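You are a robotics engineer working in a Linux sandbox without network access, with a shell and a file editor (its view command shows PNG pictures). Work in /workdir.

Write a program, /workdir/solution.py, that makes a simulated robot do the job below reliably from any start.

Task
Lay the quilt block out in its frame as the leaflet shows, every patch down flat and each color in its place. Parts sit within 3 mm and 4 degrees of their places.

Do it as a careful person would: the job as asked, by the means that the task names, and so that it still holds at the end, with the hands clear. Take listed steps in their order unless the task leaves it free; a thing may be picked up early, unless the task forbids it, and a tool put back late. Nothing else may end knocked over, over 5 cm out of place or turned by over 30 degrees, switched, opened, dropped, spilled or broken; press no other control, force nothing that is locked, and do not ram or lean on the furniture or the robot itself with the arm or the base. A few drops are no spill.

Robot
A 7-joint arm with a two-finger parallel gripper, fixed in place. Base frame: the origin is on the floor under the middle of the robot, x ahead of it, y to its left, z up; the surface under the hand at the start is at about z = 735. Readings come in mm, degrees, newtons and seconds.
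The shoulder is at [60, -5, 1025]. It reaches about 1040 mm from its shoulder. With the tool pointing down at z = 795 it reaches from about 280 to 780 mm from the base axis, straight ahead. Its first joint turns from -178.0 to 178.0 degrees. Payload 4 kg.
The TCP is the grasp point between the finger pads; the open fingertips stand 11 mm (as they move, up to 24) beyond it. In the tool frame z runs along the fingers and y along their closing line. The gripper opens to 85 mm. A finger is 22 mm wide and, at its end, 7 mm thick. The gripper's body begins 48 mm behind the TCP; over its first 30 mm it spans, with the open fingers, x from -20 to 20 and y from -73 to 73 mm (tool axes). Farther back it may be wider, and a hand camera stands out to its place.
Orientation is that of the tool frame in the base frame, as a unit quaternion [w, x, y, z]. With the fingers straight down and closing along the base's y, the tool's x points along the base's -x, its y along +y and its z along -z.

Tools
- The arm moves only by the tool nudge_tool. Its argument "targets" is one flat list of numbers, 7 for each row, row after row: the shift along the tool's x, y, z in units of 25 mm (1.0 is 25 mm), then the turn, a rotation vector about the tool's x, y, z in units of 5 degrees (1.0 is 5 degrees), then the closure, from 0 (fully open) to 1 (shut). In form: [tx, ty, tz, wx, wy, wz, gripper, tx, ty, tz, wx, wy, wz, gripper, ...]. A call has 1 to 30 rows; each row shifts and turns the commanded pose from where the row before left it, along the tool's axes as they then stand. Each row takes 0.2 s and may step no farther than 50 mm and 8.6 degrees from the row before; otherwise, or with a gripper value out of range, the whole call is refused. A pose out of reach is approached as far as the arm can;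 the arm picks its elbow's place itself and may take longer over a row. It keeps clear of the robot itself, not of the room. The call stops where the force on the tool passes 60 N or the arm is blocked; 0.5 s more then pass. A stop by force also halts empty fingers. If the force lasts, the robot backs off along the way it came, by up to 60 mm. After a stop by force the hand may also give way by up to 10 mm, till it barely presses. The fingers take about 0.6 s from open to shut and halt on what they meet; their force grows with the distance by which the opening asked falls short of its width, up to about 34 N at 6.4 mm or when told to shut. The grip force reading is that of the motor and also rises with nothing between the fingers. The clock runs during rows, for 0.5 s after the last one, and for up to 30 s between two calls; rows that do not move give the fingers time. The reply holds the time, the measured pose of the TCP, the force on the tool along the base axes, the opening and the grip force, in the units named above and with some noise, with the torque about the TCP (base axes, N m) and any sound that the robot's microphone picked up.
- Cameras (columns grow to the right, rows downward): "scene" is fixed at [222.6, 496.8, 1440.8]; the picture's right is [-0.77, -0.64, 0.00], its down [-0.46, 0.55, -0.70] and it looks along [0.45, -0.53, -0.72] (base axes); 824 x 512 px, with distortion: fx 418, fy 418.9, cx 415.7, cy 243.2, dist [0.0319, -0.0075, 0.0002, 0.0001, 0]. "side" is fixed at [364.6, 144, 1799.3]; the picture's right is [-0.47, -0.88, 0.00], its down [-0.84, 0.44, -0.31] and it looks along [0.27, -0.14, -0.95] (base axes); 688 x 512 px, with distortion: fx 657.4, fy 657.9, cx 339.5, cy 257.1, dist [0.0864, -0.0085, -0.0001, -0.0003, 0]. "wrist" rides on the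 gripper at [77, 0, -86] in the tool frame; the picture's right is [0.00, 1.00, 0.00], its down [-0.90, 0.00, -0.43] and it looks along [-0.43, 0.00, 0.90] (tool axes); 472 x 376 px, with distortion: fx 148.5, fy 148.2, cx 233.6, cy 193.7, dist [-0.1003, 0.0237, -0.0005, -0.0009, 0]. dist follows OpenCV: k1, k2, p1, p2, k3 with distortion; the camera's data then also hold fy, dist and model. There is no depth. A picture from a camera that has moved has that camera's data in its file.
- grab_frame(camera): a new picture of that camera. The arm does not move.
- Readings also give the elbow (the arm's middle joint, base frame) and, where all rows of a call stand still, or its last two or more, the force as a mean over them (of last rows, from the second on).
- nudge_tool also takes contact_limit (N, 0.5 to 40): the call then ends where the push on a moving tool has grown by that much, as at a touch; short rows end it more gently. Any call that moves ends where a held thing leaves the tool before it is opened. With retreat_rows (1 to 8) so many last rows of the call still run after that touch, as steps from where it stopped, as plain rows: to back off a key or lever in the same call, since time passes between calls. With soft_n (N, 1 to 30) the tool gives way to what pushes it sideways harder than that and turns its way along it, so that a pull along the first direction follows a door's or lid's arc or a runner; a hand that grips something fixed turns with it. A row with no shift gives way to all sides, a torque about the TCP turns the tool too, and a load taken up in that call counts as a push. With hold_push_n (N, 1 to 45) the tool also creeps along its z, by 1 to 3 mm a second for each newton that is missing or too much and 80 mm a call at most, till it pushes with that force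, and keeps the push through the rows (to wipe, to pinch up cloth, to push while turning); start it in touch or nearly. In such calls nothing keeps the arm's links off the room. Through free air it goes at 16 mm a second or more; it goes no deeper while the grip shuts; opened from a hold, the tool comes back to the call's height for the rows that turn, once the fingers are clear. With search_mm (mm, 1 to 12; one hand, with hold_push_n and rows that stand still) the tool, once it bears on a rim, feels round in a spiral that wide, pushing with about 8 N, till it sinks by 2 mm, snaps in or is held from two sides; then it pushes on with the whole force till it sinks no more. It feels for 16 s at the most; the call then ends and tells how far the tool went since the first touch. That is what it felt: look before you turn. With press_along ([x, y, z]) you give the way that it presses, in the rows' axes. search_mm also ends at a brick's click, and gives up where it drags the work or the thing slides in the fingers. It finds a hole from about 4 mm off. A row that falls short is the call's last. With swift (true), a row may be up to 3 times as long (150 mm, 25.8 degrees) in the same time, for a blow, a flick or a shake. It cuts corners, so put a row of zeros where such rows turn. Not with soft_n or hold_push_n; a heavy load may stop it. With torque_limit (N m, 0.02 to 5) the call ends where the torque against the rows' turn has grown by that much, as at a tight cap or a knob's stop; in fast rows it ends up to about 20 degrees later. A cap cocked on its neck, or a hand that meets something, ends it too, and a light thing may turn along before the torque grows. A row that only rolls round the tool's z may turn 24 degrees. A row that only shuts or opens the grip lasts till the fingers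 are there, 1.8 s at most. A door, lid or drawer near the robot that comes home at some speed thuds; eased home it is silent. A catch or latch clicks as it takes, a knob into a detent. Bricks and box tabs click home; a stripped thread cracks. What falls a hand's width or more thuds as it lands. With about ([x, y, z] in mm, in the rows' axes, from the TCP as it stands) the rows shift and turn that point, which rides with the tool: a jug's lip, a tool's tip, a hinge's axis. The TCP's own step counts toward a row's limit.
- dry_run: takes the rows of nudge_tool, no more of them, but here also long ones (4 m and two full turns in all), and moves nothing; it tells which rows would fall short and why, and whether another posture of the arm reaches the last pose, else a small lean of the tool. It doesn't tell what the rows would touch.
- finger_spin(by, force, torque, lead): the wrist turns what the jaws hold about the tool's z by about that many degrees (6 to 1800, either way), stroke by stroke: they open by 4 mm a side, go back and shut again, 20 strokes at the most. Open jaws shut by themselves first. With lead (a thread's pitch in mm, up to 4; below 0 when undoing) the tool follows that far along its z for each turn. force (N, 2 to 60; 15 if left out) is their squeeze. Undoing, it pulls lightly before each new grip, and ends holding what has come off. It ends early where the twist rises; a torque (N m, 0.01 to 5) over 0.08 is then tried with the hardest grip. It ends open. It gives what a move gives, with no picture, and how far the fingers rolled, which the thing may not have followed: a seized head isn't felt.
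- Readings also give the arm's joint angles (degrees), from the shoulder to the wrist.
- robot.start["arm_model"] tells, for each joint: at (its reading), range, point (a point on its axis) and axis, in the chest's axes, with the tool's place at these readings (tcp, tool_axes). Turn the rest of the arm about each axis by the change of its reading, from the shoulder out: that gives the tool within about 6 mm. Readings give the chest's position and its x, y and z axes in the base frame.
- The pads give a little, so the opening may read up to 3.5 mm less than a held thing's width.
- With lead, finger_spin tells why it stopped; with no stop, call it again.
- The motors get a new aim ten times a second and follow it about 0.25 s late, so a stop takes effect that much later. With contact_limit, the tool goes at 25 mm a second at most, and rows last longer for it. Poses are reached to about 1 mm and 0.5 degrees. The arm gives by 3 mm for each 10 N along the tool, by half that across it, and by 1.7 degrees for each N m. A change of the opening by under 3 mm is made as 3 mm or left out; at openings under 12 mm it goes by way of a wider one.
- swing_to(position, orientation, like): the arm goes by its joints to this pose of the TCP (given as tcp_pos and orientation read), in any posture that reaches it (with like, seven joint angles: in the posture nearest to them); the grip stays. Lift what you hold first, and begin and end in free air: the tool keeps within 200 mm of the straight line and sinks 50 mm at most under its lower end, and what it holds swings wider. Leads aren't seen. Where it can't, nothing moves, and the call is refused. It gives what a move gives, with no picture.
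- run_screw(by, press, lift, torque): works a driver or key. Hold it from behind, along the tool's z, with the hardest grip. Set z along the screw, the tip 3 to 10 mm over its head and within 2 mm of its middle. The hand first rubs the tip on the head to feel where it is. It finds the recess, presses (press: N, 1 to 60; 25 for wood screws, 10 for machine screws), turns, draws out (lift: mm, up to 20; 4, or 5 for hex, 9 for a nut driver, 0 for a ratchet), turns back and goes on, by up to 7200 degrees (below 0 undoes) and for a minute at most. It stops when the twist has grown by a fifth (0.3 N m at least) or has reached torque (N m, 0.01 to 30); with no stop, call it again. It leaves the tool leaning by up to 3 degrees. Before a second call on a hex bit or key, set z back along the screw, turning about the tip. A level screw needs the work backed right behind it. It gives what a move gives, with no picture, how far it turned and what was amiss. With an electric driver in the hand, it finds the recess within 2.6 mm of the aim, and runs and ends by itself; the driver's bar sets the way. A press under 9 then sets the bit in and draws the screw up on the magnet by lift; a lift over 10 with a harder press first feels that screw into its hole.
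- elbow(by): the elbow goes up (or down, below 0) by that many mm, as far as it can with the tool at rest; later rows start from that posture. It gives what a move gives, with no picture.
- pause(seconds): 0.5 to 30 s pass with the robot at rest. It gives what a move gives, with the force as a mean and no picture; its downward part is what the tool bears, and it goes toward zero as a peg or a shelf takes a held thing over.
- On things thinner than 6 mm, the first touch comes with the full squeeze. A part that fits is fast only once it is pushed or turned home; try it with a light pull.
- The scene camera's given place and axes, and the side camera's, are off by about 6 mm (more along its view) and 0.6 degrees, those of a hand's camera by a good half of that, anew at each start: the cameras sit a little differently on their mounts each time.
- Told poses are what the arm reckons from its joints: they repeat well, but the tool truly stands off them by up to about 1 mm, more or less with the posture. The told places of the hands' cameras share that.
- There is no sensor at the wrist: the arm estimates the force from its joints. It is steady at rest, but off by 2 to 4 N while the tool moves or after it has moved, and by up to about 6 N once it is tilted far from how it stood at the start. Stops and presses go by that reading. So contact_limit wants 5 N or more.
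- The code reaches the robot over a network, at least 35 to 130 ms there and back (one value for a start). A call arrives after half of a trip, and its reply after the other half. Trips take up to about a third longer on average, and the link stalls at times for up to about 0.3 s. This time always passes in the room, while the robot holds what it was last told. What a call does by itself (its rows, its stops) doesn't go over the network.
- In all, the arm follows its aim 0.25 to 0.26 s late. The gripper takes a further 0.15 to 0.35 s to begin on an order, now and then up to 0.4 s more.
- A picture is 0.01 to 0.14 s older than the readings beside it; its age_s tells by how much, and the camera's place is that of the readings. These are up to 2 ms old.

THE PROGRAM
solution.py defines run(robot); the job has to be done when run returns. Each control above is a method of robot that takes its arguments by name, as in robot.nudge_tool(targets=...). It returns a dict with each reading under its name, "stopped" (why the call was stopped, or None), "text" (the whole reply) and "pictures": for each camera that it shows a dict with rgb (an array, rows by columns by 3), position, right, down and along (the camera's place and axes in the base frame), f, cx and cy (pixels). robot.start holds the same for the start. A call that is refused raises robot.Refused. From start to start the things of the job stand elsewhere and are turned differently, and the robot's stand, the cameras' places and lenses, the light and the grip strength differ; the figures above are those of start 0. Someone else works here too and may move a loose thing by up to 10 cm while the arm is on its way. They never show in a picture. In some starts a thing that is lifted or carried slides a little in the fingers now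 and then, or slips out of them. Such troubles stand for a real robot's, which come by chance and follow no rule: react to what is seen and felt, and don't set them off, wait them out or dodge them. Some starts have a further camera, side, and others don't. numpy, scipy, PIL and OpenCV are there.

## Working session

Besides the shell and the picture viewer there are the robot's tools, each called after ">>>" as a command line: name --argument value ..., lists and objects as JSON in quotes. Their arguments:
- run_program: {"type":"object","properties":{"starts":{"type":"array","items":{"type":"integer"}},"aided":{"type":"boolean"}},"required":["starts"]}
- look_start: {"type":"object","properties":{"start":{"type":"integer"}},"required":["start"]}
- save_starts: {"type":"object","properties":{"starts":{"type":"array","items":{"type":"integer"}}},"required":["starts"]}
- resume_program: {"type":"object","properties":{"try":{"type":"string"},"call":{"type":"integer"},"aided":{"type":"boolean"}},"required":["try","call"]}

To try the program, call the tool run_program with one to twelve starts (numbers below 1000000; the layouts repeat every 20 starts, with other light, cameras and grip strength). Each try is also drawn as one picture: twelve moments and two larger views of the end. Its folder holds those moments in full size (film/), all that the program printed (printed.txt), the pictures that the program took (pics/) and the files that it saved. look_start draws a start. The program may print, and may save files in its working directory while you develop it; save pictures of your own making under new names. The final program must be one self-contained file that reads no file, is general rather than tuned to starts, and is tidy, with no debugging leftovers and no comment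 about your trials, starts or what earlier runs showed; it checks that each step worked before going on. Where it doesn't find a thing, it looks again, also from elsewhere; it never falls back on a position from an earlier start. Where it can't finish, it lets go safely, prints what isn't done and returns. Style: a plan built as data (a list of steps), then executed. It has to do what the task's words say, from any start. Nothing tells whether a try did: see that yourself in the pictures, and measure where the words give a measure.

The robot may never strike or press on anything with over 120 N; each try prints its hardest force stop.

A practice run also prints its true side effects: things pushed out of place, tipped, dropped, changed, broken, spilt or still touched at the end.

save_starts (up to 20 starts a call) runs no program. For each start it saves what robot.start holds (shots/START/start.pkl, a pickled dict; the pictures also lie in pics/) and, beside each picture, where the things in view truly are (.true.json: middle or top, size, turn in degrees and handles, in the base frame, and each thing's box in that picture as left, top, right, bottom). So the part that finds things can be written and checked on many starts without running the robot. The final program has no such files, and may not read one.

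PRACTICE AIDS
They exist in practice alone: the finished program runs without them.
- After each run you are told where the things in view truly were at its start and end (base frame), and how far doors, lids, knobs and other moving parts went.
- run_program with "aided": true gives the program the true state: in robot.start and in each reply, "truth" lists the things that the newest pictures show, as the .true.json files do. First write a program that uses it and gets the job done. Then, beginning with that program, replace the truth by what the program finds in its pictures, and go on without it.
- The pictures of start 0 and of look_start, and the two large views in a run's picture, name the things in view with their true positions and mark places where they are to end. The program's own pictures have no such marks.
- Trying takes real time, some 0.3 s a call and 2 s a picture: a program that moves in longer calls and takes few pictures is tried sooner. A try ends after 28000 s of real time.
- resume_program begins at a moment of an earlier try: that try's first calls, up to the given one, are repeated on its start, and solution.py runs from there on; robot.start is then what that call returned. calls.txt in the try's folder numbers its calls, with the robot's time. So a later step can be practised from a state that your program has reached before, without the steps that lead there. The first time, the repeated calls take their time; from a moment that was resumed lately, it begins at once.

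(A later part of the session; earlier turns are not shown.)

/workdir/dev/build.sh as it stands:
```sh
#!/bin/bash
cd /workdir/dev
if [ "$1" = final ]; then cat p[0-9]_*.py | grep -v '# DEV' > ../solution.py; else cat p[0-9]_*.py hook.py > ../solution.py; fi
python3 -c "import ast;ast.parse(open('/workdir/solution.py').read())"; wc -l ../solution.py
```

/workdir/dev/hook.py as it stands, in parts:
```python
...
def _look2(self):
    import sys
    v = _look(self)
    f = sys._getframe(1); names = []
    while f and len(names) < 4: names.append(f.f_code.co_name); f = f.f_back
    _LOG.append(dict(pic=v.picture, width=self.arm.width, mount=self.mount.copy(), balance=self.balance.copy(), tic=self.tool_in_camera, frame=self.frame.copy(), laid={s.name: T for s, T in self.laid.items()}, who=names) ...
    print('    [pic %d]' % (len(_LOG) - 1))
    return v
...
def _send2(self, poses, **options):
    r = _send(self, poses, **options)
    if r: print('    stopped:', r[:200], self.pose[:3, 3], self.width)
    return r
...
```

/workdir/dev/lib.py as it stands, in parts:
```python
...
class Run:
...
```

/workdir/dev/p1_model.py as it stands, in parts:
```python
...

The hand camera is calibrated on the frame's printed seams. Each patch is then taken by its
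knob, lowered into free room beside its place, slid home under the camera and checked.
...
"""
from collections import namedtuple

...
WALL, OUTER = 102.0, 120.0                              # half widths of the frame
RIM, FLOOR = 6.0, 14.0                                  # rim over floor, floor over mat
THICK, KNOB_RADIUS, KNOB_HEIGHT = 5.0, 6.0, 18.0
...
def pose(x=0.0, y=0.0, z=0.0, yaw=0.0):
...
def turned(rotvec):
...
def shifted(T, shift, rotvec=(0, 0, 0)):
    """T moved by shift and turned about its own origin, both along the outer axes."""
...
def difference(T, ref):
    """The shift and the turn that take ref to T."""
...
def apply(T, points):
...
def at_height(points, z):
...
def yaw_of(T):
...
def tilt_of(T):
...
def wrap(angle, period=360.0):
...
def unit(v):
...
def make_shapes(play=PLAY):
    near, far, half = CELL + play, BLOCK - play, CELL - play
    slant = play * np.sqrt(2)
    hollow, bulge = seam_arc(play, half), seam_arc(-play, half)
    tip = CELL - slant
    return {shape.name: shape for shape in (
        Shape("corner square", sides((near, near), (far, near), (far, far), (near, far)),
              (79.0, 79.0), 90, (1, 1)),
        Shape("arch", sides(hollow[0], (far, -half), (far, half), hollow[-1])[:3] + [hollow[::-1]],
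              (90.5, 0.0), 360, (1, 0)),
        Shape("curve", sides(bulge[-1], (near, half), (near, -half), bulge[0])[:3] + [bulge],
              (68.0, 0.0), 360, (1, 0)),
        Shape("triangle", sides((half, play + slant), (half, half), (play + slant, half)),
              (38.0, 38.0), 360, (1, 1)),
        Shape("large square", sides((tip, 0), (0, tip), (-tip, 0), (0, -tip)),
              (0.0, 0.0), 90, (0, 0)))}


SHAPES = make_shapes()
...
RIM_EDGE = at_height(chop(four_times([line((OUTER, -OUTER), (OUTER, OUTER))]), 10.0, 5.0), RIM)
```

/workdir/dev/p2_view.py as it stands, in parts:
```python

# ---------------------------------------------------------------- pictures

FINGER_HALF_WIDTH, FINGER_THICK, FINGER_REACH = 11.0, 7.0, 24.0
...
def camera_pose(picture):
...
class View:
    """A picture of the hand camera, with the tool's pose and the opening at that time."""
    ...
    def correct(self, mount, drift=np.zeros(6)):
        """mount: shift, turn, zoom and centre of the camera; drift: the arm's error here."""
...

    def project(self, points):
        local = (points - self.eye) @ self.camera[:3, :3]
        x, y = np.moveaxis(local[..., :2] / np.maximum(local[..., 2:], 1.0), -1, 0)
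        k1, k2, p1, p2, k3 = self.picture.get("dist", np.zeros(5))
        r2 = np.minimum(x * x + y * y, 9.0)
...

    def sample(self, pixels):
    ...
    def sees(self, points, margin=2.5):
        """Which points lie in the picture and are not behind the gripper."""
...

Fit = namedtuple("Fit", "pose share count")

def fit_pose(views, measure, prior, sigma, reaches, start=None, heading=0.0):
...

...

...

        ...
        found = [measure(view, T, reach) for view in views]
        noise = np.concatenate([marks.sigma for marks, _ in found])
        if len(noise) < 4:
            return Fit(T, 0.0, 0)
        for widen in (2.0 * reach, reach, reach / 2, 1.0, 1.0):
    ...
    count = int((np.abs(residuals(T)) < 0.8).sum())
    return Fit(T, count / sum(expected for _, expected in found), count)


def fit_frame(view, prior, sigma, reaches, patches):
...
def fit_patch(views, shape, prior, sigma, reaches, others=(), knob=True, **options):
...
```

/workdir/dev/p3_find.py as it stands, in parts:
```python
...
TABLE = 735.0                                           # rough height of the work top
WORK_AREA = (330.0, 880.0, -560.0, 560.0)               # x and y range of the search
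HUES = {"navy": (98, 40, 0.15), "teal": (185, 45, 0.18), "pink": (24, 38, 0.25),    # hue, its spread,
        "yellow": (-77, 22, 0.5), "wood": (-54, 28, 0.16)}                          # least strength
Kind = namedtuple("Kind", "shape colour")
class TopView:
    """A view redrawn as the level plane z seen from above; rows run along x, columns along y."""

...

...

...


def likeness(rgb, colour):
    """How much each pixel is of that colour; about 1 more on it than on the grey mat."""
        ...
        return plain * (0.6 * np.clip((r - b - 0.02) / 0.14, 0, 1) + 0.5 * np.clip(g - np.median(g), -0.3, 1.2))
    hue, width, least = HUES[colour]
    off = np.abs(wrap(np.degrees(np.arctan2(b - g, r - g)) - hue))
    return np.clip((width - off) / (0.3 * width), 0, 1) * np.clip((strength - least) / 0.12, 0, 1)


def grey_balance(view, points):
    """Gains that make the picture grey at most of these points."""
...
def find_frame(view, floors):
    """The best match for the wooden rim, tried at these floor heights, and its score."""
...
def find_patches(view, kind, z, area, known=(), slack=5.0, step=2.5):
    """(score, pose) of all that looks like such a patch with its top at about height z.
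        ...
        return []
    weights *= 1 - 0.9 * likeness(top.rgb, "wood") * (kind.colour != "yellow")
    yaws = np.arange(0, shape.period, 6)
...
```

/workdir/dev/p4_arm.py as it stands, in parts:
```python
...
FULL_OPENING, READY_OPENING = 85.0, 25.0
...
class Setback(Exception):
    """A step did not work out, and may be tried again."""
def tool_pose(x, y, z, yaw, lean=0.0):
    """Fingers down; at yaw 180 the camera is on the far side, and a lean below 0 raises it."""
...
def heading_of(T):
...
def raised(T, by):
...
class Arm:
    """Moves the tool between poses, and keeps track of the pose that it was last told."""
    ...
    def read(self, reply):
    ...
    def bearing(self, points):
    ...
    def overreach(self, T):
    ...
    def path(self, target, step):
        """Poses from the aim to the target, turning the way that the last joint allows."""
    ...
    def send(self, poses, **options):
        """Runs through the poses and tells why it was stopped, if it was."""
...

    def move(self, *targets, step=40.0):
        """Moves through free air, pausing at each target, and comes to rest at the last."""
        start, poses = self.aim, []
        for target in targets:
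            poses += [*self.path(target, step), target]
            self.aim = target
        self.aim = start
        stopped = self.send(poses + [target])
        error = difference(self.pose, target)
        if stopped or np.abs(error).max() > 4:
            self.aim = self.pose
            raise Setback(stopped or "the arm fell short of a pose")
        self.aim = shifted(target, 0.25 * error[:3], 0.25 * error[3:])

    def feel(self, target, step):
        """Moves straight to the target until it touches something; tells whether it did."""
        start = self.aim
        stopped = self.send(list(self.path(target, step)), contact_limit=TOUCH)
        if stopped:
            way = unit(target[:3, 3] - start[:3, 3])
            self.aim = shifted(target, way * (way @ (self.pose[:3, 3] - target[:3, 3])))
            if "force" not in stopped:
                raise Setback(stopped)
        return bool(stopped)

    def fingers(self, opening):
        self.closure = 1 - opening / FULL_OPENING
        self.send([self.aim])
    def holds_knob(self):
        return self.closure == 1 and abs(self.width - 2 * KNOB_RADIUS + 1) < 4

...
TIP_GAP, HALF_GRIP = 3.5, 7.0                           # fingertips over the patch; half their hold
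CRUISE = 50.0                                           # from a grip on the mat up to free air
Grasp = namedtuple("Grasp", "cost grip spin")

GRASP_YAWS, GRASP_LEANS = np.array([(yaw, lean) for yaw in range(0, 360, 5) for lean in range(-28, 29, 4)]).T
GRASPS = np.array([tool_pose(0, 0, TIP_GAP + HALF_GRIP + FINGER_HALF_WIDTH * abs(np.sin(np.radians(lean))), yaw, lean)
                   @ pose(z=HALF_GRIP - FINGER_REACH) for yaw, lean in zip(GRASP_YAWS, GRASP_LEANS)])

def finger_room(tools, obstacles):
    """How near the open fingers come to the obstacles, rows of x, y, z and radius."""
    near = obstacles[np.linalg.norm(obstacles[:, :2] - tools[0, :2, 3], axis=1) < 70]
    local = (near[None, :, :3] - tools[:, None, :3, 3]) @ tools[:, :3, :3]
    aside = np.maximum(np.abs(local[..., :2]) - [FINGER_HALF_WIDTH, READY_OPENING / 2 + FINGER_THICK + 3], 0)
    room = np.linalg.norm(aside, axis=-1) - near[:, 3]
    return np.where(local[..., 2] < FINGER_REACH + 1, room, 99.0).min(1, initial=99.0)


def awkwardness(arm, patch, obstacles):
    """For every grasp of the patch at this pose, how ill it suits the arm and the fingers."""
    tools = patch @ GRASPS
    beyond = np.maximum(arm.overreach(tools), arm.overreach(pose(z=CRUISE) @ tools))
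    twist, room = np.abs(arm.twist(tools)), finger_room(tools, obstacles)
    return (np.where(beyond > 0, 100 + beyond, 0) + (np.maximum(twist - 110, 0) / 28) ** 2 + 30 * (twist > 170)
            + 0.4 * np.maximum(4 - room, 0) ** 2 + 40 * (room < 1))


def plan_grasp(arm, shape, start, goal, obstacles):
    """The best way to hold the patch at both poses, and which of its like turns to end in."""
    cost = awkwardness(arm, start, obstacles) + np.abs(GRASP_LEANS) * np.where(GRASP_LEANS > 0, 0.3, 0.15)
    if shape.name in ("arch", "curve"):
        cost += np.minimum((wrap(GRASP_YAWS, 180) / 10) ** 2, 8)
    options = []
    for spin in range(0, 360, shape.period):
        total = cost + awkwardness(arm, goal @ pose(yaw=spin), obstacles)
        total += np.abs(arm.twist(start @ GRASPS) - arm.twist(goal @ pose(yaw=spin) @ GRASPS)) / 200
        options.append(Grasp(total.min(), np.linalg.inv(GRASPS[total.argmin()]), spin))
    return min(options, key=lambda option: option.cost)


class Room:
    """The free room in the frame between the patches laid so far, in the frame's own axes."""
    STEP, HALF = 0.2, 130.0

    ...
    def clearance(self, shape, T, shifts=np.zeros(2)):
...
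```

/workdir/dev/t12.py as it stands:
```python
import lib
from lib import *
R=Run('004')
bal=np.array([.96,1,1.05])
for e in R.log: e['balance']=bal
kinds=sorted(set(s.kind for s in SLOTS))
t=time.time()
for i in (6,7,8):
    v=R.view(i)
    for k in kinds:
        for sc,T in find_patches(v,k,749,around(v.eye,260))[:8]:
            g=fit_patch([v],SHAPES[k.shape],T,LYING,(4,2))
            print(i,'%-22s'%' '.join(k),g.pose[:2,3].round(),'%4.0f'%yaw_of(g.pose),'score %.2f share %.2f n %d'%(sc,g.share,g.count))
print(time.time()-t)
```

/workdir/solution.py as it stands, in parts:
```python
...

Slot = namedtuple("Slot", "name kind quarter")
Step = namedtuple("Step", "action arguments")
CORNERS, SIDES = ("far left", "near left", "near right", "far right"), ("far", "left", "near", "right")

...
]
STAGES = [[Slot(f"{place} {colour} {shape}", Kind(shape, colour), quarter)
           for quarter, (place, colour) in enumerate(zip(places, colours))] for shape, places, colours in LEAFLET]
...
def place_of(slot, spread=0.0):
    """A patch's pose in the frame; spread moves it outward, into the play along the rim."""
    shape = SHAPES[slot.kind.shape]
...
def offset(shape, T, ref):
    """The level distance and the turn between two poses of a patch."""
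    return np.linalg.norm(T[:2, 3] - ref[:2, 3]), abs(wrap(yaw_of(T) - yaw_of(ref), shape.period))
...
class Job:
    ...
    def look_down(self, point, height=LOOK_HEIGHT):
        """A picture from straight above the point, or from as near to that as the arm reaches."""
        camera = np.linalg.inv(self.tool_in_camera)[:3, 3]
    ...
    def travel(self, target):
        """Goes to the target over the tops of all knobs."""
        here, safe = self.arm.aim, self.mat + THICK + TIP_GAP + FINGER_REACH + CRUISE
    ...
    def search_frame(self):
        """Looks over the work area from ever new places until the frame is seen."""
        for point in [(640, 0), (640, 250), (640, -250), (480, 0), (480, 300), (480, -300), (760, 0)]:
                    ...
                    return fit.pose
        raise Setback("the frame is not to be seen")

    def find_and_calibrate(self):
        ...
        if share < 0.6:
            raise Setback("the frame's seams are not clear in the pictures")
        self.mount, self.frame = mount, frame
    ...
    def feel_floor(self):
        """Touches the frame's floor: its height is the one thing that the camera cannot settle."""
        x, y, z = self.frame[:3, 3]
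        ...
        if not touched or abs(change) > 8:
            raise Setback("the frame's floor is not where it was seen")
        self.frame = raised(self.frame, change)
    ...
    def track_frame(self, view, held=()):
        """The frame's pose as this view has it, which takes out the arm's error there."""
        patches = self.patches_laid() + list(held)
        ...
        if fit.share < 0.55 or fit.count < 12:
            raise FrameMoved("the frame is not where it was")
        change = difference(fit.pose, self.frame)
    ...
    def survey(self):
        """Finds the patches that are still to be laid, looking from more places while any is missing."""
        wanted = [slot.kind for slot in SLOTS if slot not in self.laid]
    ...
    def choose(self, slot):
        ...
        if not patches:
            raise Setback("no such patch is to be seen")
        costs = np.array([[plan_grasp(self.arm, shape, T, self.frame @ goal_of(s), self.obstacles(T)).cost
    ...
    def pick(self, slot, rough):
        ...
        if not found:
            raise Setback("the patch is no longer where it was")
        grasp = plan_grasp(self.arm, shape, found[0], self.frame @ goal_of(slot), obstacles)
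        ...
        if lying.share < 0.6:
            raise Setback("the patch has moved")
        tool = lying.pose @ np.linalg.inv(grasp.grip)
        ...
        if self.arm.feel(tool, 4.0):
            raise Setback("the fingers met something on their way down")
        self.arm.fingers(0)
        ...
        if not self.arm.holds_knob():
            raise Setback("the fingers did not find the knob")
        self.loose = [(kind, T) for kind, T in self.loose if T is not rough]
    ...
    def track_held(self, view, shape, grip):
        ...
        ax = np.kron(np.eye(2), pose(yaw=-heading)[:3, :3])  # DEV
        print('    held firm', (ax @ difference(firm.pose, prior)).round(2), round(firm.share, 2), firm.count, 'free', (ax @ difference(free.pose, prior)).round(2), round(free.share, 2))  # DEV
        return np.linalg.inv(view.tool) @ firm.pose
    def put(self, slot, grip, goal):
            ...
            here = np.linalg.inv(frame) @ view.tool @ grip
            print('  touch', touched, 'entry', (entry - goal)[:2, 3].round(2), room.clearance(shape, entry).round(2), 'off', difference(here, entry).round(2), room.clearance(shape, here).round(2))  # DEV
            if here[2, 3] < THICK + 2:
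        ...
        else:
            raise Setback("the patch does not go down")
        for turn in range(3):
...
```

```bash
cd /workdir/dev; python3 - <<'E'
s=open('p3_find.py').read()
a=s.index('HUES = '); b=s.index('Kind = ')
s=s[:a]+'''HUES = {"navy": (98, 40, 0.15, 9), "teal": (185, 45, 0.18, 9),         # hue and its spread,
        "pink": (24, 38, 0.25, 9), "yellow": (-77, 22, 0.6, 9),         # least and most strength
        "wood": (-54, 28, 0.16, 1.05)}
'''+s[b:]
s=s.replace("hue, width, least = HUES[colour]","hue, width, least, most = HUES[colour]")
s=s.replace("""    return np.clip((width - off) / (0.3 * width), 0, 1) * np.clip((strength - least) / 0.12, 0, 1)""","""    return (np.clip((width - off) / (0.3 * width), 0, 1)
            * np.clip(np.minimum(strength - least, most - strength) / 0.12, 0, 1))""")
s=s.replace(''' * (kind.colour != "yellow")''','')
open('p3_find.py','w').write(s)

s=open('p4_arm.py').read()
a=s.index('    def move(self'); b=s.index('    def feel(self')
s=s[:a]+'''    def move(self, *targets, step=40.0):
        """Moves through free air, pausing at each target, and comes to rest at the last."""
        start, poses = self.aim, []
        for target in targets:
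            poses += [*self.path(target, step), target]
            self.aim = target
        self.aim = start
        stopped = self.send(poses + [target])
        error = difference(self.pose, target)
        if stopped or np.abs(error).max() > 4:
            self.aim = self.pose
            raise Setback(stopped or "the arm fell short of a pose")
        self.aim = shifted(target, 0.25 * error[:3], 0.25 * error[3:])

    def settle(self, target):
        """Works off what the arm misses the target by, which is up to a millimetre."""
        for _ in range(4):
            error = difference(self.pose, target)
            print('      settle', error)  # DEV
            if np.linalg.norm(error[:2]) < 0.25 and abs(error[2]) < 0.6 and abs(error[5]) < 0.25:
                break
            self.aim = shifted(target, 0.7 * error[:3], 0.7 * error[3:])
            stopped = self.send([target] * 2)
            if stopped:
                raise Setback(stopped)

'''+s[b:]
s=s.replace('''        return self.closure == 1 and abs(self.width - 2 * KNOB_RADIUS + 1) < 4''','''        return self.closure == 1 and abs(self.width - 2 * KNOB_RADIUS) < 4''')
a=s.index('def finger_room'); b=s.index('class Room')
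s=s[:a]+'''def finger_room(tools, obstacles):
    """How near the open fingers come to the obstacles, rows of x, y, z and radius."""
    near = obstacles[np.linalg.norm(obstacles[:, :2] - tools[0, :2, 3], axis=1) < 70]
    local = (near[None, :, :3] - tools[:, None, :3, 3]) @ tools[:, :3, :3]
    aside = np.maximum(np.abs(local[..., :2]) - [FINGER_HALF_WIDTH, READY_OPENING / 2 + FINGER_THICK + 3], 0)
    room = np.linalg.norm(aside, axis=-1) - near[:, 3]
    return np.where(local[..., 2] < FINGER_REACH + 1, room, 99.0).min(1, initial=99.0)


def awkwardness(arm, patch, obstacles):
    """For every grasp of the patch at this pose, how ill it suits the arm and the fingers."""
    tools = patch @ GRASPS
    beyond = np.maximum(arm.overreach(tools), arm.overreach(pose(z=CRUISE) @ tools))
    twist, room = np.abs(arm.twist(tools)), finger_room(tools, obstacles)
    forward, sideways = np.degrees(np.arcsin(tools[:, 2, :2].T))
    return (np.where(beyond > 0, 100 + beyond, 0) + (np.maximum(twist - 110, 0) / 28) ** 2 + 30 * (twist > 170)
            + 0.4 * np.maximum(4 - room, 0) ** 2 + 40 * (room < 1)
            + np.maximum(0.075 * forward, -0.15 * forward) + (sideways / 8) ** 2)


def plan_grasp(arm, shape, start, goals, obstacles):
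    """The best way to hold the patch both at the start and at one of these like goals."""
    cost = awkwardness(arm, start, obstacles)
    if shape.name in ("arch", "curve"):                 # shutting along its length centres it
        cost += np.minimum((wrap(GRASP_YAWS, 180) / 10) ** 2, 8)
    options = []
    for goal in goals:
        total = cost + awkwardness(arm, goal, obstacles)
        total += np.abs(arm.twist(start @ GRASPS) - arm.twist(goal @ GRASPS)) / 200
        options.append(Grasp(total.min(), np.linalg.inv(GRASPS[total.argmin()]), goal))
    return min(options, key=lambda option: option.cost)


'''+s[b:]
s=s.replace('"cost grip spin"','"cost grip goal"')
open('p4_arm.py','w').write(s)
E
cat > p5_job.py <<'E'


# ---------------------------------------------------------------- the leaflet

Slot = namedtuple("Slot", "name kind quarter")
CORNERS, SIDES = ("far left", "near left", "near right", "far right"), ("far", "left", "near", "right")

LEAFLET = [                                             # its steps 2 to 6; its top is the far side
    ("corner square", CORNERS, ("teal", "pink", "teal", "pink")),
    ("arch", SIDES, ("navy",) * 4),
    ("curve", SIDES, ("cream",) * 4),
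    ("triangle", CORNERS, ("pink", "teal", "pink", "teal")),
    ("large square", ("middle",), ("yellow",)),
]
STAGES = [[Slot(f"{place} {colour} {shape}", Kind(shape, colour), quarter)
           for quarter, (place, colour) in enumerate(zip(places, colours))] for shape, places, colours in LEAFLET]
SLOTS = [slot for stage in STAGES for slot in stage]
SPREAD = {"corner square": 0.9, "arch": 0.8, "curve": 0.9, "triangle": 0.85, "large square": 0.0}
TOLERANCE, TURN_TOLERANCE = 3.0, 4.0


def place_of(slot, spread=0.0):
    """A patch's pose in the frame; spread moves it outward, into the play along the rim."""
    shape = SHAPES[slot.kind.shape]
    return pose(yaw=90 * slot.quarter) @ pose(*(shape.knob + spread * shape.outward), THICK)


def goal_of(slot):
    """Where a patch is put: a little outward, which leaves room for those that follow."""
    return place_of(slot, SPREAD[slot.kind.shape])


def offset(shape, T, ref):
    """The level distance and the turn between two poses of a patch."""
    return np.linalg.norm(T[:2, 3] - ref[:2, 3]), abs(wrap(yaw_of(T) - yaw_of(ref), shape.period))


def rise(shape, T):
    """How far the highest point of a patch at this pose in the frame is over where it should be."""
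    return apply(T, at_height(shape.outline, 0))[:, 2].max() - THICK


def level(T, z):
    return pose(T[0, 3], T[1, 3], z, yaw_of(T))


def in_place(slot, T, margin=0.0):
    distance, angle = offset(SHAPES[slot.kind.shape], T, place_of(slot))
    return distance < TOLERANCE - margin and angle < TURN_TOLERANCE - margin


def crowding(slot, T):
    """How far a patch at this pose in the frame reaches beyond its goal into others' room."""
    shape, goal = SHAPES[slot.kind.shape], goal_of(slot)
    points = shape.pieces[:, ::8].reshape(-1, 3)
    normals = np.cross(unit(shape.pieces[:, -1] - shape.pieces[:, 0]), [0, 0, 1]).repeat(2, axis=0)
    relative = np.linalg.inv(goal) @ T
    moved = apply(relative @ pose(yaw=wrap(yaw_of(relative), shape.period) - yaw_of(relative)), points) - points
    return (moved * normals).sum(1)[normals[:, :2] @ shape.outward < 0.1].max() * shape.outward.any()


# ---------------------------------------------------------------- the job

Patch = namedtuple("Patch", "kind pose")
Hold = namedtuple("Hold", "grip goal home lifted")      # its pose in the hand and in the frame to be
LOOK_HEIGHT = 168.0                                     # of the camera over the mat
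LYING = (6, 6, 0.3, 0.1, 0.1, 6)                        # how far a fit may leave its prior
LOOSE = (6, 6, 6, 6, 6, 6)


def around(point, half):
    return point[0] - half, point[0] + half, point[1] - half, point[1] + half


def fit_askew(views, shape, rough, others):
    """Fits a patch that may lie higher than its rough pose, or tilted."""
    tilts = [(0, 0, 0), (20, 0, 0), (-20, 0, 0), (0, 20, 0), (0, -20, 0)]
    starts = [shifted(rough @ turned(tilt), [0, 0, up]) for up in range(-18, 28, 9) for tilt in tilts]
    return max((fit_patch(views, shape, T, (10, 10, 10, 15, 15, 12), (8, 5, 3, 2), others) for T in starts),
               key=lambda fit: fit.count * fit.share)


class Job:
    def __init__(self, robot):
        self.robot, self.arm = robot, Arm(robot)
        self.tool_in_camera = np.linalg.inv(camera_pose(robot.start["pictures"]["wrist"])) @ self.arm.pose
        self.mount, self.balance = np.zeros(9), np.ones(3)
        self.frame = pose(z=TABLE + 23)                 # the middle of its floor
        self.frame_lost = False
        self.loose = []                                 # patches still to lay
        self.laid = {}                                  # slot: pose in the frame
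        self.held = None

    # ---- looking

    @property
    def mat(self):
        return self.frame[2, 3] - FLOOR

    def look(self):
        picture = self.robot.grab_frame(camera="wrist")["pictures"]["wrist"]
        return View(picture, self.tool_in_camera, self.arm.width, self.mount, self.balance)

    def look_down(self, point, height=LOOK_HEIGHT, turn=0.0):
        """A picture from straight above the point, or from as near to that as the arm reaches."""
        camera = np.linalg.inv(self.tool_in_camera)[:3, 3]
        yaw = self.arm.bearing(np.asarray(point, float)) + 180 + turn
        tool = tool_pose(point[0], point[1], self.mat + height, yaw) @ pose(-camera[0], 0, -camera[2])
        while self.arm.overreach(tool) > 0:
            tool = shifted(tool, 5 * unit((self.arm.shoulder - tool[:3, 3]) * [1, 1, 0]))
        self.travel(tool)
        return self.look()

    def travel(self, target):
        """Goes to the target over the tops of all knobs."""
        here, safe = self.arm.aim, self.mat + THICK + TIP_GAP + FINGER_REACH + CRUISE
        first = [raised(here, safe - here[2, 3])] if here[2, 3] < safe - 8 else []
        self.arm.move(*first, target)

    def patches_laid(self, but=None):
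        return [(SHAPES[slot.kind.shape], self.frame @ T) for slot, T in self.laid.items() if slot != but]

    def patches_known(self, but=None):
        return self.patches_laid() + [(SHAPES[p.kind.shape], p.pose) for p in self.loose if p is not but]

    def obstacles(self, but):
        """The rim and the knobs of all other patches, as rows of x, y, z and radius."""
        rows = [[*apply(T, np.array([0, 0, z])), KNOB_RADIUS]
                for _, T in self.patches_known(but) for z in (KNOB_HEIGHT / 2, KNOB_HEIGHT)]
        rim = apply(self.frame, RIM_EDGE[:, ::4].reshape(-1, 3))
        return np.array(rows + [[*point, 0.0] for point in rim])

    def over_frame(self, T, margin=0.0):
        return np.abs((np.linalg.inv(self.frame) @ T)[:2, 3]).max() < OUTER + margin

    # ---- the frame

    def search_frame(self, floors):
        """Looks over the work area from ever new places until the frame is seen."""
        for point in [(640, 0), (640, 250), (640, -250), (480, 0), (480, 300), (480, -300), (760, 0)]:
            view = self.look_down(point, 320)
            view.image *= np.float32(grey_balance(view, TopView(view, self.mat, WORK_AREA, 10).points))
            found, score = find_frame(view, floors)
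            if score > 0.45:
                self.frame = found
                fit = fit_frame(view, found, (10, 10, 0.3 + np.ptp(floors) / 6, 0.2, 0.2, 5), (6, 4, 2), self.patches_laid())
                if fit.count > 25:
                    return fit.pose
        raise Setback("the frame is not to be seen")

    def calibrate(self):
        """Finds the frame and adjusts the camera's mount and colours to it."""
        self.arm.fingers(READY_OPENING)
        self.frame = self.search_frame(TABLE + np.arange(-22, 70, 15))
        x, y, z = self.frame[:3, 3]
        views = []
        for height, turn in ((130, 0), (60, 100), (45, 30), (60, -40), (50, -110)):
            self.travel(tool_pose(x, y, z + height, self.arm.bearing(self.frame[:3, 3]) + 180 + turn))
            views.append(self.look())
        mount, frame, share = calibrate(views, self.frame)
        if share < 0.85:
            raise Setback("the frame's seams are not clear in the pictures")
        self.balance = self.balance * grey_balance(views[0], apply(frame, RIM_EDGE * [1.25, 1.25, 0] - [0, 0, FLOOR]))
        self.mount, self.frame = mount, frame
        print('calibrated', mount.round(3), frame[:3, 3].round(2), difference(frame, pose())[3:].round(2), share, self.balance)  # DEV

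    def feel_floor(self):
        """Touches the frame's floor: its height is the one thing that the camera cannot settle."""
        self.find_frame_again()
        x, y, z = self.frame[:3, 3]
        above = tool_pose(x, y, z + FINGER_REACH + 12, self.arm.bearing(self.frame[:3, 3]) + 180)
        self.arm.fingers(2 * KNOB_RADIUS + 2)
        self.travel(raised(above, 35))
        self.track_frame(self.look())
        self.arm.move(above)
        touched = self.arm.feel(raised(above, -22), 1.5)
        change = self.arm.pose[2, 3] - FINGER_REACH - z
        self.arm.move(raised(above, 30))
        self.arm.fingers(READY_OPENING)
        if not touched or abs(change) > 8:
            raise Setback("the frame's floor is not where it was seen")
        self.frame = raised(self.frame, change)
        self.mount[:3] -= change * self.tool_in_camera[:3, 2]
        print('floor', change, self.frame[2, 3], self.mount[:3])  # DEV

    def find_frame_again(self):
        if self.frame_lost:
            self.frame = level(self.search_frame([self.frame[2, 3]]), self.frame[2, 3])
            self.track_frame(self.look_down(self.frame[:2, 3], 200), slack=4)
            self.frame_lost = False

    def track_frame(self, view, others=(), slack=1):
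        """The frame's pose as this view has it, which takes out the arm's error there."""
        sigma = (0.6 * slack, 0.6 * slack, 0.4, 0.1, 0.1, 0.3 * slack)
        fit = fit_frame(view, self.frame, sigma, (4 + slack, 2), self.patches_laid() + list(others))
        print('    frame', difference(fit.pose, self.frame).round(2), round(fit.share, 2), fit.count, fit.expected)  # DEV
        if fit.share < 0.5 and fit.expected >= 6:
            self.frame_lost = True
            raise Setback("the frame is not where it was")
        change = difference(fit.pose, self.frame)
        self.frame = shifted(self.frame, change[:3] * [1, 1, 0], change[3:] * [0, 0, 1])
        return fit.pose

    # ---- finding patches

    def missing(self):
        """The kinds of patch that are still needed but whose places are not known."""
        return Counter(s.kind for s in SLOTS if s not in self.laid) - Counter(p.kind for p in self.loose)

    def accept(self, seen):
        """Takes the best of these (quality, patch) sightings for the patches that are missing."""
        for _, patch in sorted(seen, key=lambda item: -item[0]):
            apart = all(np.linalg.norm(patch.pose[:2, 3] - T[:2, 3]) > 18 for _, T in self.patches_known())
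            if apart and patch.kind in self.missing():
                self.loose.append(patch)

    def spot_on_mat(self, view, kind):
        for score, T in find_patches(view, kind, self.mat + THICK, around(view.eye, 260))[:10]:
            if not self.over_frame(T, 8):
                fit = fit_patch([view], SHAPES[kind.shape], T, LYING, (4, 2))
                if score > 0.4 and fit.share > 0.75 and fit.count >= 7:
                    yield score + fit.share, Patch(kind, fit.pose)

    def spot_astray(self, view, kind):
        """Sightings of a patch that may lie in the frame or on other things."""
        for up in (4, FLOOR + 4):
            found = find_patches(view, kind, self.mat + THICK + up, around(view.eye, 220), self.patches_known(), 12)
            for score, T in found[:4]:
                print('      astray', kind, up, score, T[:3, 3], yaw_of(T))  # DEV
                if (up > FLOOR) == self.over_frame(T, 8):
                    yield score - np.linalg.norm(T[:2, 3] - view.eye[:2]) / 2000, Patch(kind, T)

    def survey(self):
        """Finds the patches that are still to be laid, looking from more places while any is missing."""
        self.loose, views, seen = [], [], []
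        kinds = list(self.missing())
        spots = [(15, 290), (15, -290), (15, 0), (-130, -330), (-130, 0), (-130, 330), (110, 400), (110, -400)]
        if self.arm.aim[1, 3] < self.frame[1, 3]:
            spots = [(x, -y) for x, y in spots]
        for spot in spots:
            views.append(self.look_down(self.frame[:2, 3] + spot, 260))
            seen += [sighting for kind in kinds for sighting in self.spot_on_mat(views[-1], kind)]
            self.loose = []
            self.accept(seen)
            if self.missing() and len(views) in (3, 6, 8):
                least = 0.4 if len(views) == 3 else 0.25
                self.accept([sighting for kind in self.missing() for view in views
                             for sighting in self.spot_astray(view, kind) if sighting[0] > least])
            if not self.missing():
                break
        for k, T in sorted(self.loose, key=lambda i: i[0]): print('  loose', ' '.join(k), T[:3, 3].round(1), round(yaw_of(T), 1))  # DEV

    def lies_near_goal(self, slot, T):
        """Whether a patch at this pose lies flat in the frame, a short slide from its goal."""
        shape, here = SHAPES[slot.kind.shape], np.linalg.inv(self.frame) @ T
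        distance, angle = offset(shape, here, goal_of(slot))
        return distance < 6 and angle < 6 and abs(rise(shape, here)) < 2

    def plan_move(self, slot, patch, T):
        shape = SHAPES[slot.kind.shape]
        goals = [self.frame @ goal_of(slot) @ pose(yaw=spin) for spin in range(0, 360, shape.period)]
        if self.lies_near_goal(slot, T):
            goals = [min(goals, key=lambda goal: abs(wrap(yaw_of(goal) - yaw_of(T))))]
        return plan_grasp(self.arm, shape, T, goals, self.obstacles(patch))

    def choose(self, slot):
        """The patch for this slot: one that has strayed, else what suits all slots of its kind best."""
        if slot.kind in self.missing():
            self.survey()
        patches = [patch for patch in self.loose if patch.kind == slot.kind]
        slots = [s for s in SLOTS if s.kind == slot.kind and s not in self.laid]
        if not patches:
            raise Setback("no such patch is to be seen")
        strays = [patch for patch in patches if patch.pose[2, 3] > self.mat + THICK + 2]
        if strays:
            return min(strays, key=lambda patch: np.linalg.norm((patch.pose - self.frame @ goal_of(slot))[:2, 3]))
        costs = np.array([[self.plan_move(s, patch, patch.pose).cost for patch in patches] for s in slots])
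        costs[slots.index(slot)] -= 1000
        rows, columns = linear_sum_assignment(costs)
        return patches[columns[list(rows).index(slots.index(slot))]]

    def examine(self, slot, patch):
        """Looks at a patch from above and from the grasping side. Gives its pose and the grasp."""
        shape, others, z = SHAPES[slot.kind.shape], self.patches_known(patch), patch.pose[2, 3]
        views = [self.look_down(patch.pose[:2, 3], z - THICK - self.mat + LOOK_HEIGHT)]
        found = find_patches(views[0], slot.kind, z, around(patch.pose[:2, 3], 100), others, 12)
        found = [T for _, T in found if np.linalg.norm(T[:2, 3] - patch.pose[:2, 3]) < 25]
        if not found:
            raise Setback("the patch is no longer where it was")
        rough = fit_patch(views, shape, found[0], LYING, (4, 2), others).pose
        grasp = self.plan_move(slot, patch, rough)
        self.travel(raised(rough @ np.linalg.inv(grasp.grip), CRUISE))
        views.append(self.look())
        fit = fit_patch(views, shape, rough, LOOSE, (5, 3, 2), others)
        print('  examine', fit.pose[:3, 3], round(tilt_of(fit.pose), 1), round(fit.share, 2), fit.count)  # DEV
        if fit.share < 0.7:
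            fit = fit_askew(views, shape, rough, others)
            print('  askew', fit.pose[:3, 3], round(tilt_of(fit.pose), 1), round(fit.share, 2), fit.count)  # DEV
        if min(fit_patch([view], shape, fit.pose, (0.3,) * 6, (2,), others).share for view in views) < 0.4:
            raise Setback("the patch has moved")
        T = fit.pose
        for ground in (self.mat, self.frame[2, 3]):
            if abs(T[2, 3] - THICK - ground) < 2 and tilt_of(T) < 6:
                T = fit_patch(views, shape, level(T, ground + THICK), LYING, (3, 2), others).pose
        if np.abs(difference(T, rough)).max() > 2:
            grasp = self.plan_move(slot, patch, T)
        print('  grasp', round(grasp.cost, 1), 'lean', round(tilt_of(grasp.grip)), 'twist', self.arm.twist(self.arm.aim).round(), 'at', T[:3, 3], 'from above', difference(T, rough))  # DEV
        return T, grasp

    # ---- moving a patch

    def take(self, T, grasp, slot):
        """Grips the patch at that pose by its knob, and lifts it unless it only has to slide."""
        tool, goal = T @ np.linalg.inv(grasp.grip), np.linalg.inv(self.frame) @ grasp.goal
        above = shifted(tool, 24 * T[:3, 2])
        self.arm.move(*([raised(above, CRUISE - 24)] if tilt_of(T) > 1 else []), above)
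        if self.arm.feel(tool, 4.0):
            raise Setback("the fingers met something on their way down")
        self.arm.fingers(0)
        print('  width', self.arm.width, difference(self.arm.pose, tool))  # DEV
        if not self.arm.holds_knob():
            raise Setback("the fingers did not find the knob")
        grip = np.linalg.inv(self.arm.pose) @ T
        grip[1, 3] = 0.0
        self.held = Hold(grip, goal, T, not self.lies_near_goal(slot, T))

    def track_held(self, view, shape):
        """The patch's pose in the hand. The view is poor, so it counts in full only after a slip."""
        prior, heading = view.tool @ self.held.grip, heading_of(view.tool)
        free = fit_patch([view], shape, prior, (4, 0.7, 4, 1, 5, 8), (7, 4, 2), knob=False, heading=heading)
        firm = fit_patch([view], shape, prior, (1, 0.5, 0.3, 0.2, 0.3, 2), (3, 2), knob=False, heading=heading)
        change, slip = difference(firm.pose, prior), difference(free.pose, prior)
        ax = np.kron(np.eye(2), pose(yaw=-heading)[:3, :3])  # DEV
        print('    held firm', ax @ change, round(firm.share, 2), firm.count, 'free', ax @ slip, round(free.share, 2))  # DEV
        if max(firm.share, free.share) < 0.5:
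            return None
        if free.share > firm.share + 0.15 or (free.share >= firm.share and abs(slip[2]) > 2.5):
            self.held = self.held._replace(grip=np.linalg.inv(view.tool) @ free.pose)
            print('    SLIP')  # DEV
        elif np.linalg.norm(change[:2]) > 1.2 or abs(change[5]) * shape.radius > 60:
            self.held = self.held._replace(grip=np.linalg.inv(view.tool) @ firm.pose)
            print('    SHIFT')  # DEV
        else:
            return np.linalg.inv(view.tool) @ shifted(prior, change[:3] / 2, change[3:] / 2)
        return self.held.grip

    def sight_held(self, shape):
        """Looks at the frame and the held patch. Gives the frame's pose and the patch's in the hand."""
        view = self.look()
        grip = self.track_held(view, shape)
        if grip is None:
            self.put_back()
            raise Setback("the patch has shifted in the fingers")
        return self.track_frame(view, [(shape, view.tool @ grip)]), grip

    def lower(self, slot):
        """Carries the held patch to free room beside its goal and lowers it until it bears."""
        shape = SHAPES[slot.kind.shape]
        room = Room([(SHAPES[s.kind.shape], T) for s, T in self.laid.items()])
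        entry = room.entry(shape, goal_of(slot)) @ np.linalg.inv(goal_of(slot)) @ self.held.goal
        self.travel(raised(self.frame @ entry @ np.linalg.inv(self.held.grip), CRUISE - FLOOR))
        frame, grip = self.sight_held(shape)
        for _ in range(3):
            tool = frame @ entry @ np.linalg.inv(grip)
            self.arm.move(raised(tool, 10), step=12)
            self.arm.settle(raised(tool, 10))
            touched = self.arm.feel(raised(tool, -2.5), 1.5)  # DEV
            frame, grip = self.sight_held(shape)
            here = np.linalg.inv(frame) @ self.arm.pose @ grip
            print('  touch', touched, 'entry', (entry - self.held.goal)[:2, 3], room.clearance(shape, entry).round(2), 'off', difference(here, entry), room.clearance(shape, here).round(2), 'arm', difference(self.arm.pose, tool))  # DEV
            if rise(shape, here) < 2.5:
                return frame, grip
            self.arm.move(raised(self.arm.aim, 8))
        self.put_back()
        raise Setback("the patch does not go down")

    def slide(self, slot, frame, grip):
        """Slides the held patch over the floor to its goal and lets go."""
        here, goal = frame @ np.linalg.inv(frame) @ self.arm.pose @ grip, frame @ self.held.goal
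        tool = level(goal, 0) @ np.linalg.inv(level(here, 0)) @ self.arm.pose
        self.arm.move(raised(self.arm.pose, 1.2), raised(tool, 1.2), step=1.5)
        self.arm.settle(raised(tool, 1.0))
        self.arm.move(raised(self.arm.aim, -0.8))
        self.laid[slot] = level(np.linalg.inv(frame) @ self.arm.pose @ grip, THICK)
        print('  slid', difference(self.laid[slot], self.held.goal))  # DEV
        self.release()

    def release(self):
        self.arm.fingers(READY_OPENING - 3)
        self.held = None
        self.arm.move(raised(self.arm.aim, CRUISE - FLOOR), step=15)
        self.arm.fingers(READY_OPENING)

    def put_back(self):
        """Sets the held patch down on free mat, as near as may be to where it came from."""
        home, middle = self.held.home, self.frame[:2, 3]
        taken = [(shape.radius, T[:2, 3]) for shape, T in self.patches_known()] + [(1.25 * OUTER, middle)]
        if self.over_frame(home, 8) or tilt_of(home) > 1:
            spots = [middle + (x, y) for x in range(-100, 61, 10) for y in range(-400, 401, 10)]
            spot = max(spots, key=lambda p: min(75, *(np.linalg.norm(p - q) - r for r, q in taken))
                       - 0.01 * np.linalg.norm(p - home[:2, 3]))
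            home = pose(*spot, self.mat + THICK, yaw_of(self.arm.aim @ self.held.grip))
        tool = home @ np.linalg.inv(self.held.grip)
        self.travel(raised(tool, CRUISE))
        self.arm.move(raised(tool, 25))
        self.arm.feel(raised(tool, -4), 2.0)
        self.release()

    def check(self, slot):
        """Measures the patch just laid from straight above."""
        shape, T = SHAPES[slot.kind.shape], self.laid[slot]
        aside = self.look()  # DEV
        view = self.look_down(apply(self.frame, T[:3, 3]), LOOK_HEIGHT + FLOOR)
        frame = self.track_frame(view)
        fit = fit_patch([view], shape, frame @ T, LYING, (5, 3, 2), self.patches_laid(slot))
        here = level(np.linalg.inv(frame) @ fit.pose, THICK)
        free = fit_patch([aside, view], shape, fit.pose, LOOSE, (3, 2), self.patches_laid(slot))  # DEV
        print('  check', difference(here, T), round(fit.share, 2), 'free', difference(free.pose, fit.pose), round(free.share, 2), 'OFF', np.round(offset(shape, here, place_of(slot)), 2), 'crowd', round(crowding(slot, here), 2))  # DEV
        self.laid[slot] = here
        if fit.share < 0.6:
            del self.laid[slot]
            raise Setback("the patch is not where it was put")

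    def lay(self, slot):
        """Lays one patch, and corrects it while it crowds the others or is near its limits."""
        print(slot.name)  # DEV
        self.find_frame_again()
        for allowed in (0.0, 0.8, 1.1, 1.4):
            if slot in self.laid:
                if in_place(slot, self.laid[slot], 0.7) and (not allowed or crowding(slot, self.laid[slot]) < allowed):
                    return
                self.loose.append(Patch(slot.kind, self.frame @ self.laid.pop(slot)))
            if not self.held:
                patch = self.choose(slot)
                self.loose = [other for other in self.loose if other is not patch]
                self.take(*self.examine(slot, patch), slot)
            self.slide(slot, *(self.lower(slot) if self.held.lifted else self.sight_held(SHAPES[slot.kind.shape])))
            self.check(slot)
        if not in_place(slot, self.laid[slot]):
            raise Setback("the patch does not stay in its place")

    def inspect(self):
        """Measures all laid patches from two sides; those that are off or not flat are struck off."""
        self.find_frame_again()
        views = [self.look_down(self.frame[:2, 3] + (-15, side * 65), 190, -side * 35) for side in (1, -1)]
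        for view in views:
            view.anchor(self.track_frame(view), self.frame if view is views[0] else views[0].frame)
        faults = []
        for slot, T in self.laid.items():
            shape, others = SHAPES[slot.kind.shape], self.patches_laid(slot)
            flat = fit_patch(views, shape, views[0].frame @ T, LYING, (4, 2), others)
            free = fit_patch(views, shape, flat.pose, LOOSE, (4, 2), others)
            here, freely = [np.linalg.inv(views[0].frame) @ fit.pose for fit in (flat, free)]
            print('  inspect %-30s' % slot.name, difference(here, T)[[0, 1, 5]], round(flat.share, 2), 'free', difference(freely, here), round(free.share, 2), 'rise %.2f' % rise(shape, freely), 'OFF', difference(here, place_of(slot))[:2], np.round(offset(shape, here, place_of(slot)), 2))  # DEV
            if flat.share < 0.5 or not in_place(slot, here) or (rise(shape, freely) > 3.5 and free.share > flat.share):
                faults.append(slot)
        for slot in faults:
            del self.laid[slot]
        if faults:
            raise Setback("not in place: " + ", ".join(slot.name for slot in faults))

    def clear(self):
        """Lets go of what the hand still holds and takes it clear of the work."""
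        if self.held:
            self.put_back()
        self.travel(raised(self.arm.aim, max(0.0, self.mat + 160 - self.arm.aim[2, 3])))

    def recover(self):
        """After a setback: opens a hand that holds nothing, and takes it up into free air."""
        if not (self.held and self.arm.holds_knob()):
            self.held = None
            self.arm.fingers(READY_OPENING)
        elif not self.held.lifted:
            self.release()


# ---------------------------------------------------------------- the plan

Step = namedtuple("Step", "name action arguments")
TRIES = 5


def make_plan():
    plan = [Step("find the frame", Job.calibrate, ()), Step("feel the frame's floor", Job.feel_floor, ()),
            Step("find the patches", Job.survey, ())]
    for stage in STAGES:
        plan += [Step(f"lay the {slot.name}", Job.lay, (slot,)) for slot in stage]
        plan.append(Step(f"inspect the block after each {stage[0].kind.shape} is laid", Job.inspect, ()))
    return plan


def execute(job, plan):
    """Runs the steps in order, going back to any patch that was struck off. Gives the steps left."""
    failures, index = Counter(), 0
    while index < len(plan) and failures[index] < TRIES:
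        try:
            if failures:
                job.recover()
            plan[index].action(job, *plan[index].arguments)
            index += 1
        except (Setback, job.robot.Refused) as setback:
            print(f"Setback in '{plan[index].name}': {setback}")
            failures[index] += 1
            index = next((i for i, step in enumerate(plan[:index])
                          if step.action is Job.lay and step.arguments[0] not in job.laid), index)
    return plan[index:]


def run(robot):
    job = Job(robot)
    left = execute(job, make_plan())
    for action in (job.recover, job.clear):
        try:
            action()
        except (Setback, robot.Refused) as setback:
            print(f"Setback in clearing the hand: {setback}")
    for step in left:
        print("Not done:", step.name)
    if not left:
        print("The quilt block is laid out.")
E
python3 - <<'E'
s=open('/workdir/dev/p1_model.py').read()
s=s.replace("from collections import namedtuple","from collections import Counter, namedtuple")
open('/workdir/dev/p1_model.py','w').write(s)
s=open('/workdir/dev/p2_view.py').read()
s=s.replace('"pose share count")','"pose share count expected")')
s=s.replace('''        noise = np.concatenate([marks.sigma for marks, _ in found])
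        if len(noise) < 4:
            return Fit(T, 0.0, 0)''','''        noise, expected = np.concatenate([marks.sigma for marks, _ in found]), sum(n for _, n in found)
        if len(noise) < 3:
            return Fit(T, 0.0, 0, expected)''')
s=s.replace("return Fit(T, count / sum(expected for _, expected in found), count)","return Fit(T, count / expected, count, expected)")
s=s.replace('''    def project(self, points):''','''    def anchor(self, seen, true):
        """Moves the camera so that what it shows at one pose comes to lie at the other."""
        self.camera, self.tool = [true @ np.linalg.inv(seen) @ T for T in (self.camera, self.tool)]
        self.eye = self.camera[:3, 3]

    def project(self, points):''')
open('/workdir/dev/p2_view.py','w').write(s)
s=open('/workdir/dev/p5_job.py').read()
s=s.replace('''        for view in views:
            view.anchor(self.track_frame(view), self.frame if view is views[0] else views[0].frame)
''','''        for view, seen in zip(views, [self.track_frame(view) for view in views]):
            view.anchor(seen, self.frame)
''').replace("views[0].frame","self.frame")
s=s.replace("here, goal = frame @ np.linalg.inv(frame) @ self.arm.pose @ grip, frame","here, goal = self.arm.pose @ grip, frame")
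s=s.replace("""            touched = self.arm.feel(raised(tool, -2.5), 1.5)  # DEV
""","""            self.arm.feel(raised(tool, -2.5), 1.5)
""").replace("print('  touch', touched, ","print('  touch', ")
open('/workdir/dev/p5_job.py','w').write(s)
s=open('/workdir/dev/hook.py').read()
s=s.replace("print('    [pic %d]' % (len(_LOG) - 1))","print('    [pic %d]' % (len(_LOG) - 1), end='')")
s=s.replace("""    if r: print('    stopped:', r[:200], self.pose[:3, 3], self.width)""","""    if r: print('    stopped:', r[:22] if 'as much as was asked' in r else r[:300], self.pose[:3, 3], self.width)""")
open('/workdir/dev/hook.py','w').write(s)
E
./build.sh; python3 t12.py | grep yellow; python3 - <<'E'
import sys; sys.path.insert(0,'/workdir/dev')
from lib import *
for s in (SLOTS[1],SLOTS[5],SLOTS[9],SLOTS[13],SLOTS[16]):
    g=goal_of(s); print(s.name,[round(float(crowding(s,g@T)),2) for T in (pose(),pose(x=-1),pose(x=1),pose(y=1),pose(y=-1),pose(yaw=1),pose(yaw=SHAPES[s.kind.shape].period+1))])
print(np.degrees(np.arcsin(tool_pose(0,0,0,180,-10)[2,:2])))
E
```

```text
1291 ../solution.py
near left pink corner square [0.0, 1.0, 0.0, 0.0, 1.0, 0.32, 0.32]
left navy arch [0.0, 1.0, 0.0, 1.0, 1.0, 1.07, 1.07]
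left cream curve [0.0, 1.0, -1.0, 0.0, 0.0, 0.94, 0.94]
near left teal triangle [0.0, 0.71, -0.71, -0.71, 0.71, 0.64, 0.64]
middle yellow large square [0.0, 0.0, 0.0, 0.0, 0.0, 0.0, 0.0]
[10.  0.]
```

```bash
cd /workdir/dev; cat > t13.py <<'E'
from lib import *
R=Run('004')
bal=np.array([.96,1,1.05])
for e in R.log: e['balance']=bal
def hs(c):
    r,g,b=np.log(c+8).T; return np.percentile(np.degrees(np.arctan2(b-g,r-g)),[5,25,50,75,95]),np.percentile(np.hypot(r-g,b-g),[5,25,50,75,95])
for i in (8,13,332,333):
    v=R.view(i); T=pose(741,-361,749,49)
    p=apply(T,at_height(np.random.uniform(-1,1,(30,30,2))*27,0)); p=p[(np.linalg.norm(p[...,:2]-T[:2,3],axis=-1)>14)][None]
    print(i,'yellow',*hs(v.sample(v.project(p))[0]))
for i in (1,2,3,7,22,31,18):
    v=R.view(i); v.correct(R.log[6]['mount']); p=apply(R.log[6]['frame'],RIM_EDGE*[111/120,111/120,1]); print(i,'rim',*hs(v.sample(v.project(p))[v.sees(p)]))
v=R.view(8); print(find_patches(v,SLOTS[-1].kind,749,around(v.eye,260)))
E
python3 t13.py; python3 t12.py | tail -5
```

```text
8 yellow [-79.51 -78.01 -76.98 -76.02 -74.  ] [0.65 0.85 0.99 1.08 1.19]
13 yellow [-78.92 -77.79 -76.91 -75.93 -74.49] [0.69 0.81 0.91 0.98 1.04]
332 yellow [-79.47 -78.15 -77.09 -75.66 -72.89] [0.53 0.83 1.01 1.11 1.22]
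333 yellow [-78.8  -77.39 -76.45 -75.05 -72.16] [0.38 0.75 0.92 1.   1.11]
1 rim [-61.7  -58.84 -57.09 -55.2  -51.67] [0.35 0.38 0.44 0.47 0.53]
2 rim [-61.41 -58.88 -57.   -55.43 -51.98] [0.3  0.35 0.43 0.47 0.51]
3 rim [-61.96 -58.95 -57.1  -55.31 -52.26] [0.35 0.39 0.43 0.48 0.54]
7 rim [-61.48 -59.06 -57.23 -55.14 -52.17] [0.32 0.37 0.43 0.47 0.52]
22 rim [-62.04 -59.21 -56.99 -54.84 -51.53] [0.31 0.41 0.45 0.49 0.53]
31 rim [-61.89 -58.96 -56.75 -54.69 -51.88] [0.34 0.4  0.44 0.47 0.5 ]
18 rim [-60.97 -58.38 -56.36 -54.58 -51.66] [0.38 0.42 0.45 0.48 0.52]
[]
8 triangle pink          [ 543. -329.]   -2 score 0.81 share 1.00 n 15
8 triangle pink          [ 523. -400.] -178 score 0.72 share 1.00 n 16
8 triangle teal          [ 636. -398.]  -87 score 0.63 share 0.53 n 9
8 triangle teal          [ 642. -322.]   -4 score 0.61 share 0.59 n 10
5.092832326889038
```

```bash
cd /workdir/dev; python3 - <<'E'
s=open('p3_find.py').read()
a=s.index('HUES = '); b=s.index('Kind = ')
s=s[:a]+'''HUES = {"navy": (98, 40, 0.15, 9), "teal": (185, 45, 0.18, 9),         # hue and its spread,
        "pink": (24, 38, 0.25, 9), "yellow": (-80, 19, 0.42, 9),        # least and most strength
        "wood": (-51, 24, 0.16, 0.9)}
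'''+s[b:]
s=s.replace('''weights *= 1 - 0.9 * likeness(top.rgb, "wood")''','''weights *= 1 - 0.9 * likeness(top.rgb, "wood") * (1 - np.clip(like, 0, 1))''')
open('p3_find.py','w').write(s)
E
python3 t12.py | grep -e yellow -e cream; ./build.sh
```

```text
6 curve cream            [594. 214.]   -3 score 0.62 share 1.00 n 20
6 curve cream            [530. 217.]    3 score 0.62 share 1.00 n 15
7 curve cream            [ 593. -215.]    2 score 0.65 share 1.00 n 19
7 curve cream            [596. 213.]   -2 score 0.64 share 1.00 n 19
7 curve cream            [ 528. -214.]   -3 score 0.59 share 1.00 n 18
7 curve cream            [532. 214.]    3 score 0.57 share 1.00 n 18
8 curve cream            [ 595. -215.]    1 score 0.66 share 1.00 n 20
8 curve cream            [ 530. -216.]   -4 score 0.55 share 1.00 n 15
8 large square yellow    [ 740. -361.]   49 score 0.95 share 1.00 n 20
8 large square yellow    [ 737. -324.]   48 score 0.28 share 0.16 n 4
8 large square yellow    [ 701. -364.]   56 score 0.26 share 0.11 n 3
1291 ../solution.py
```

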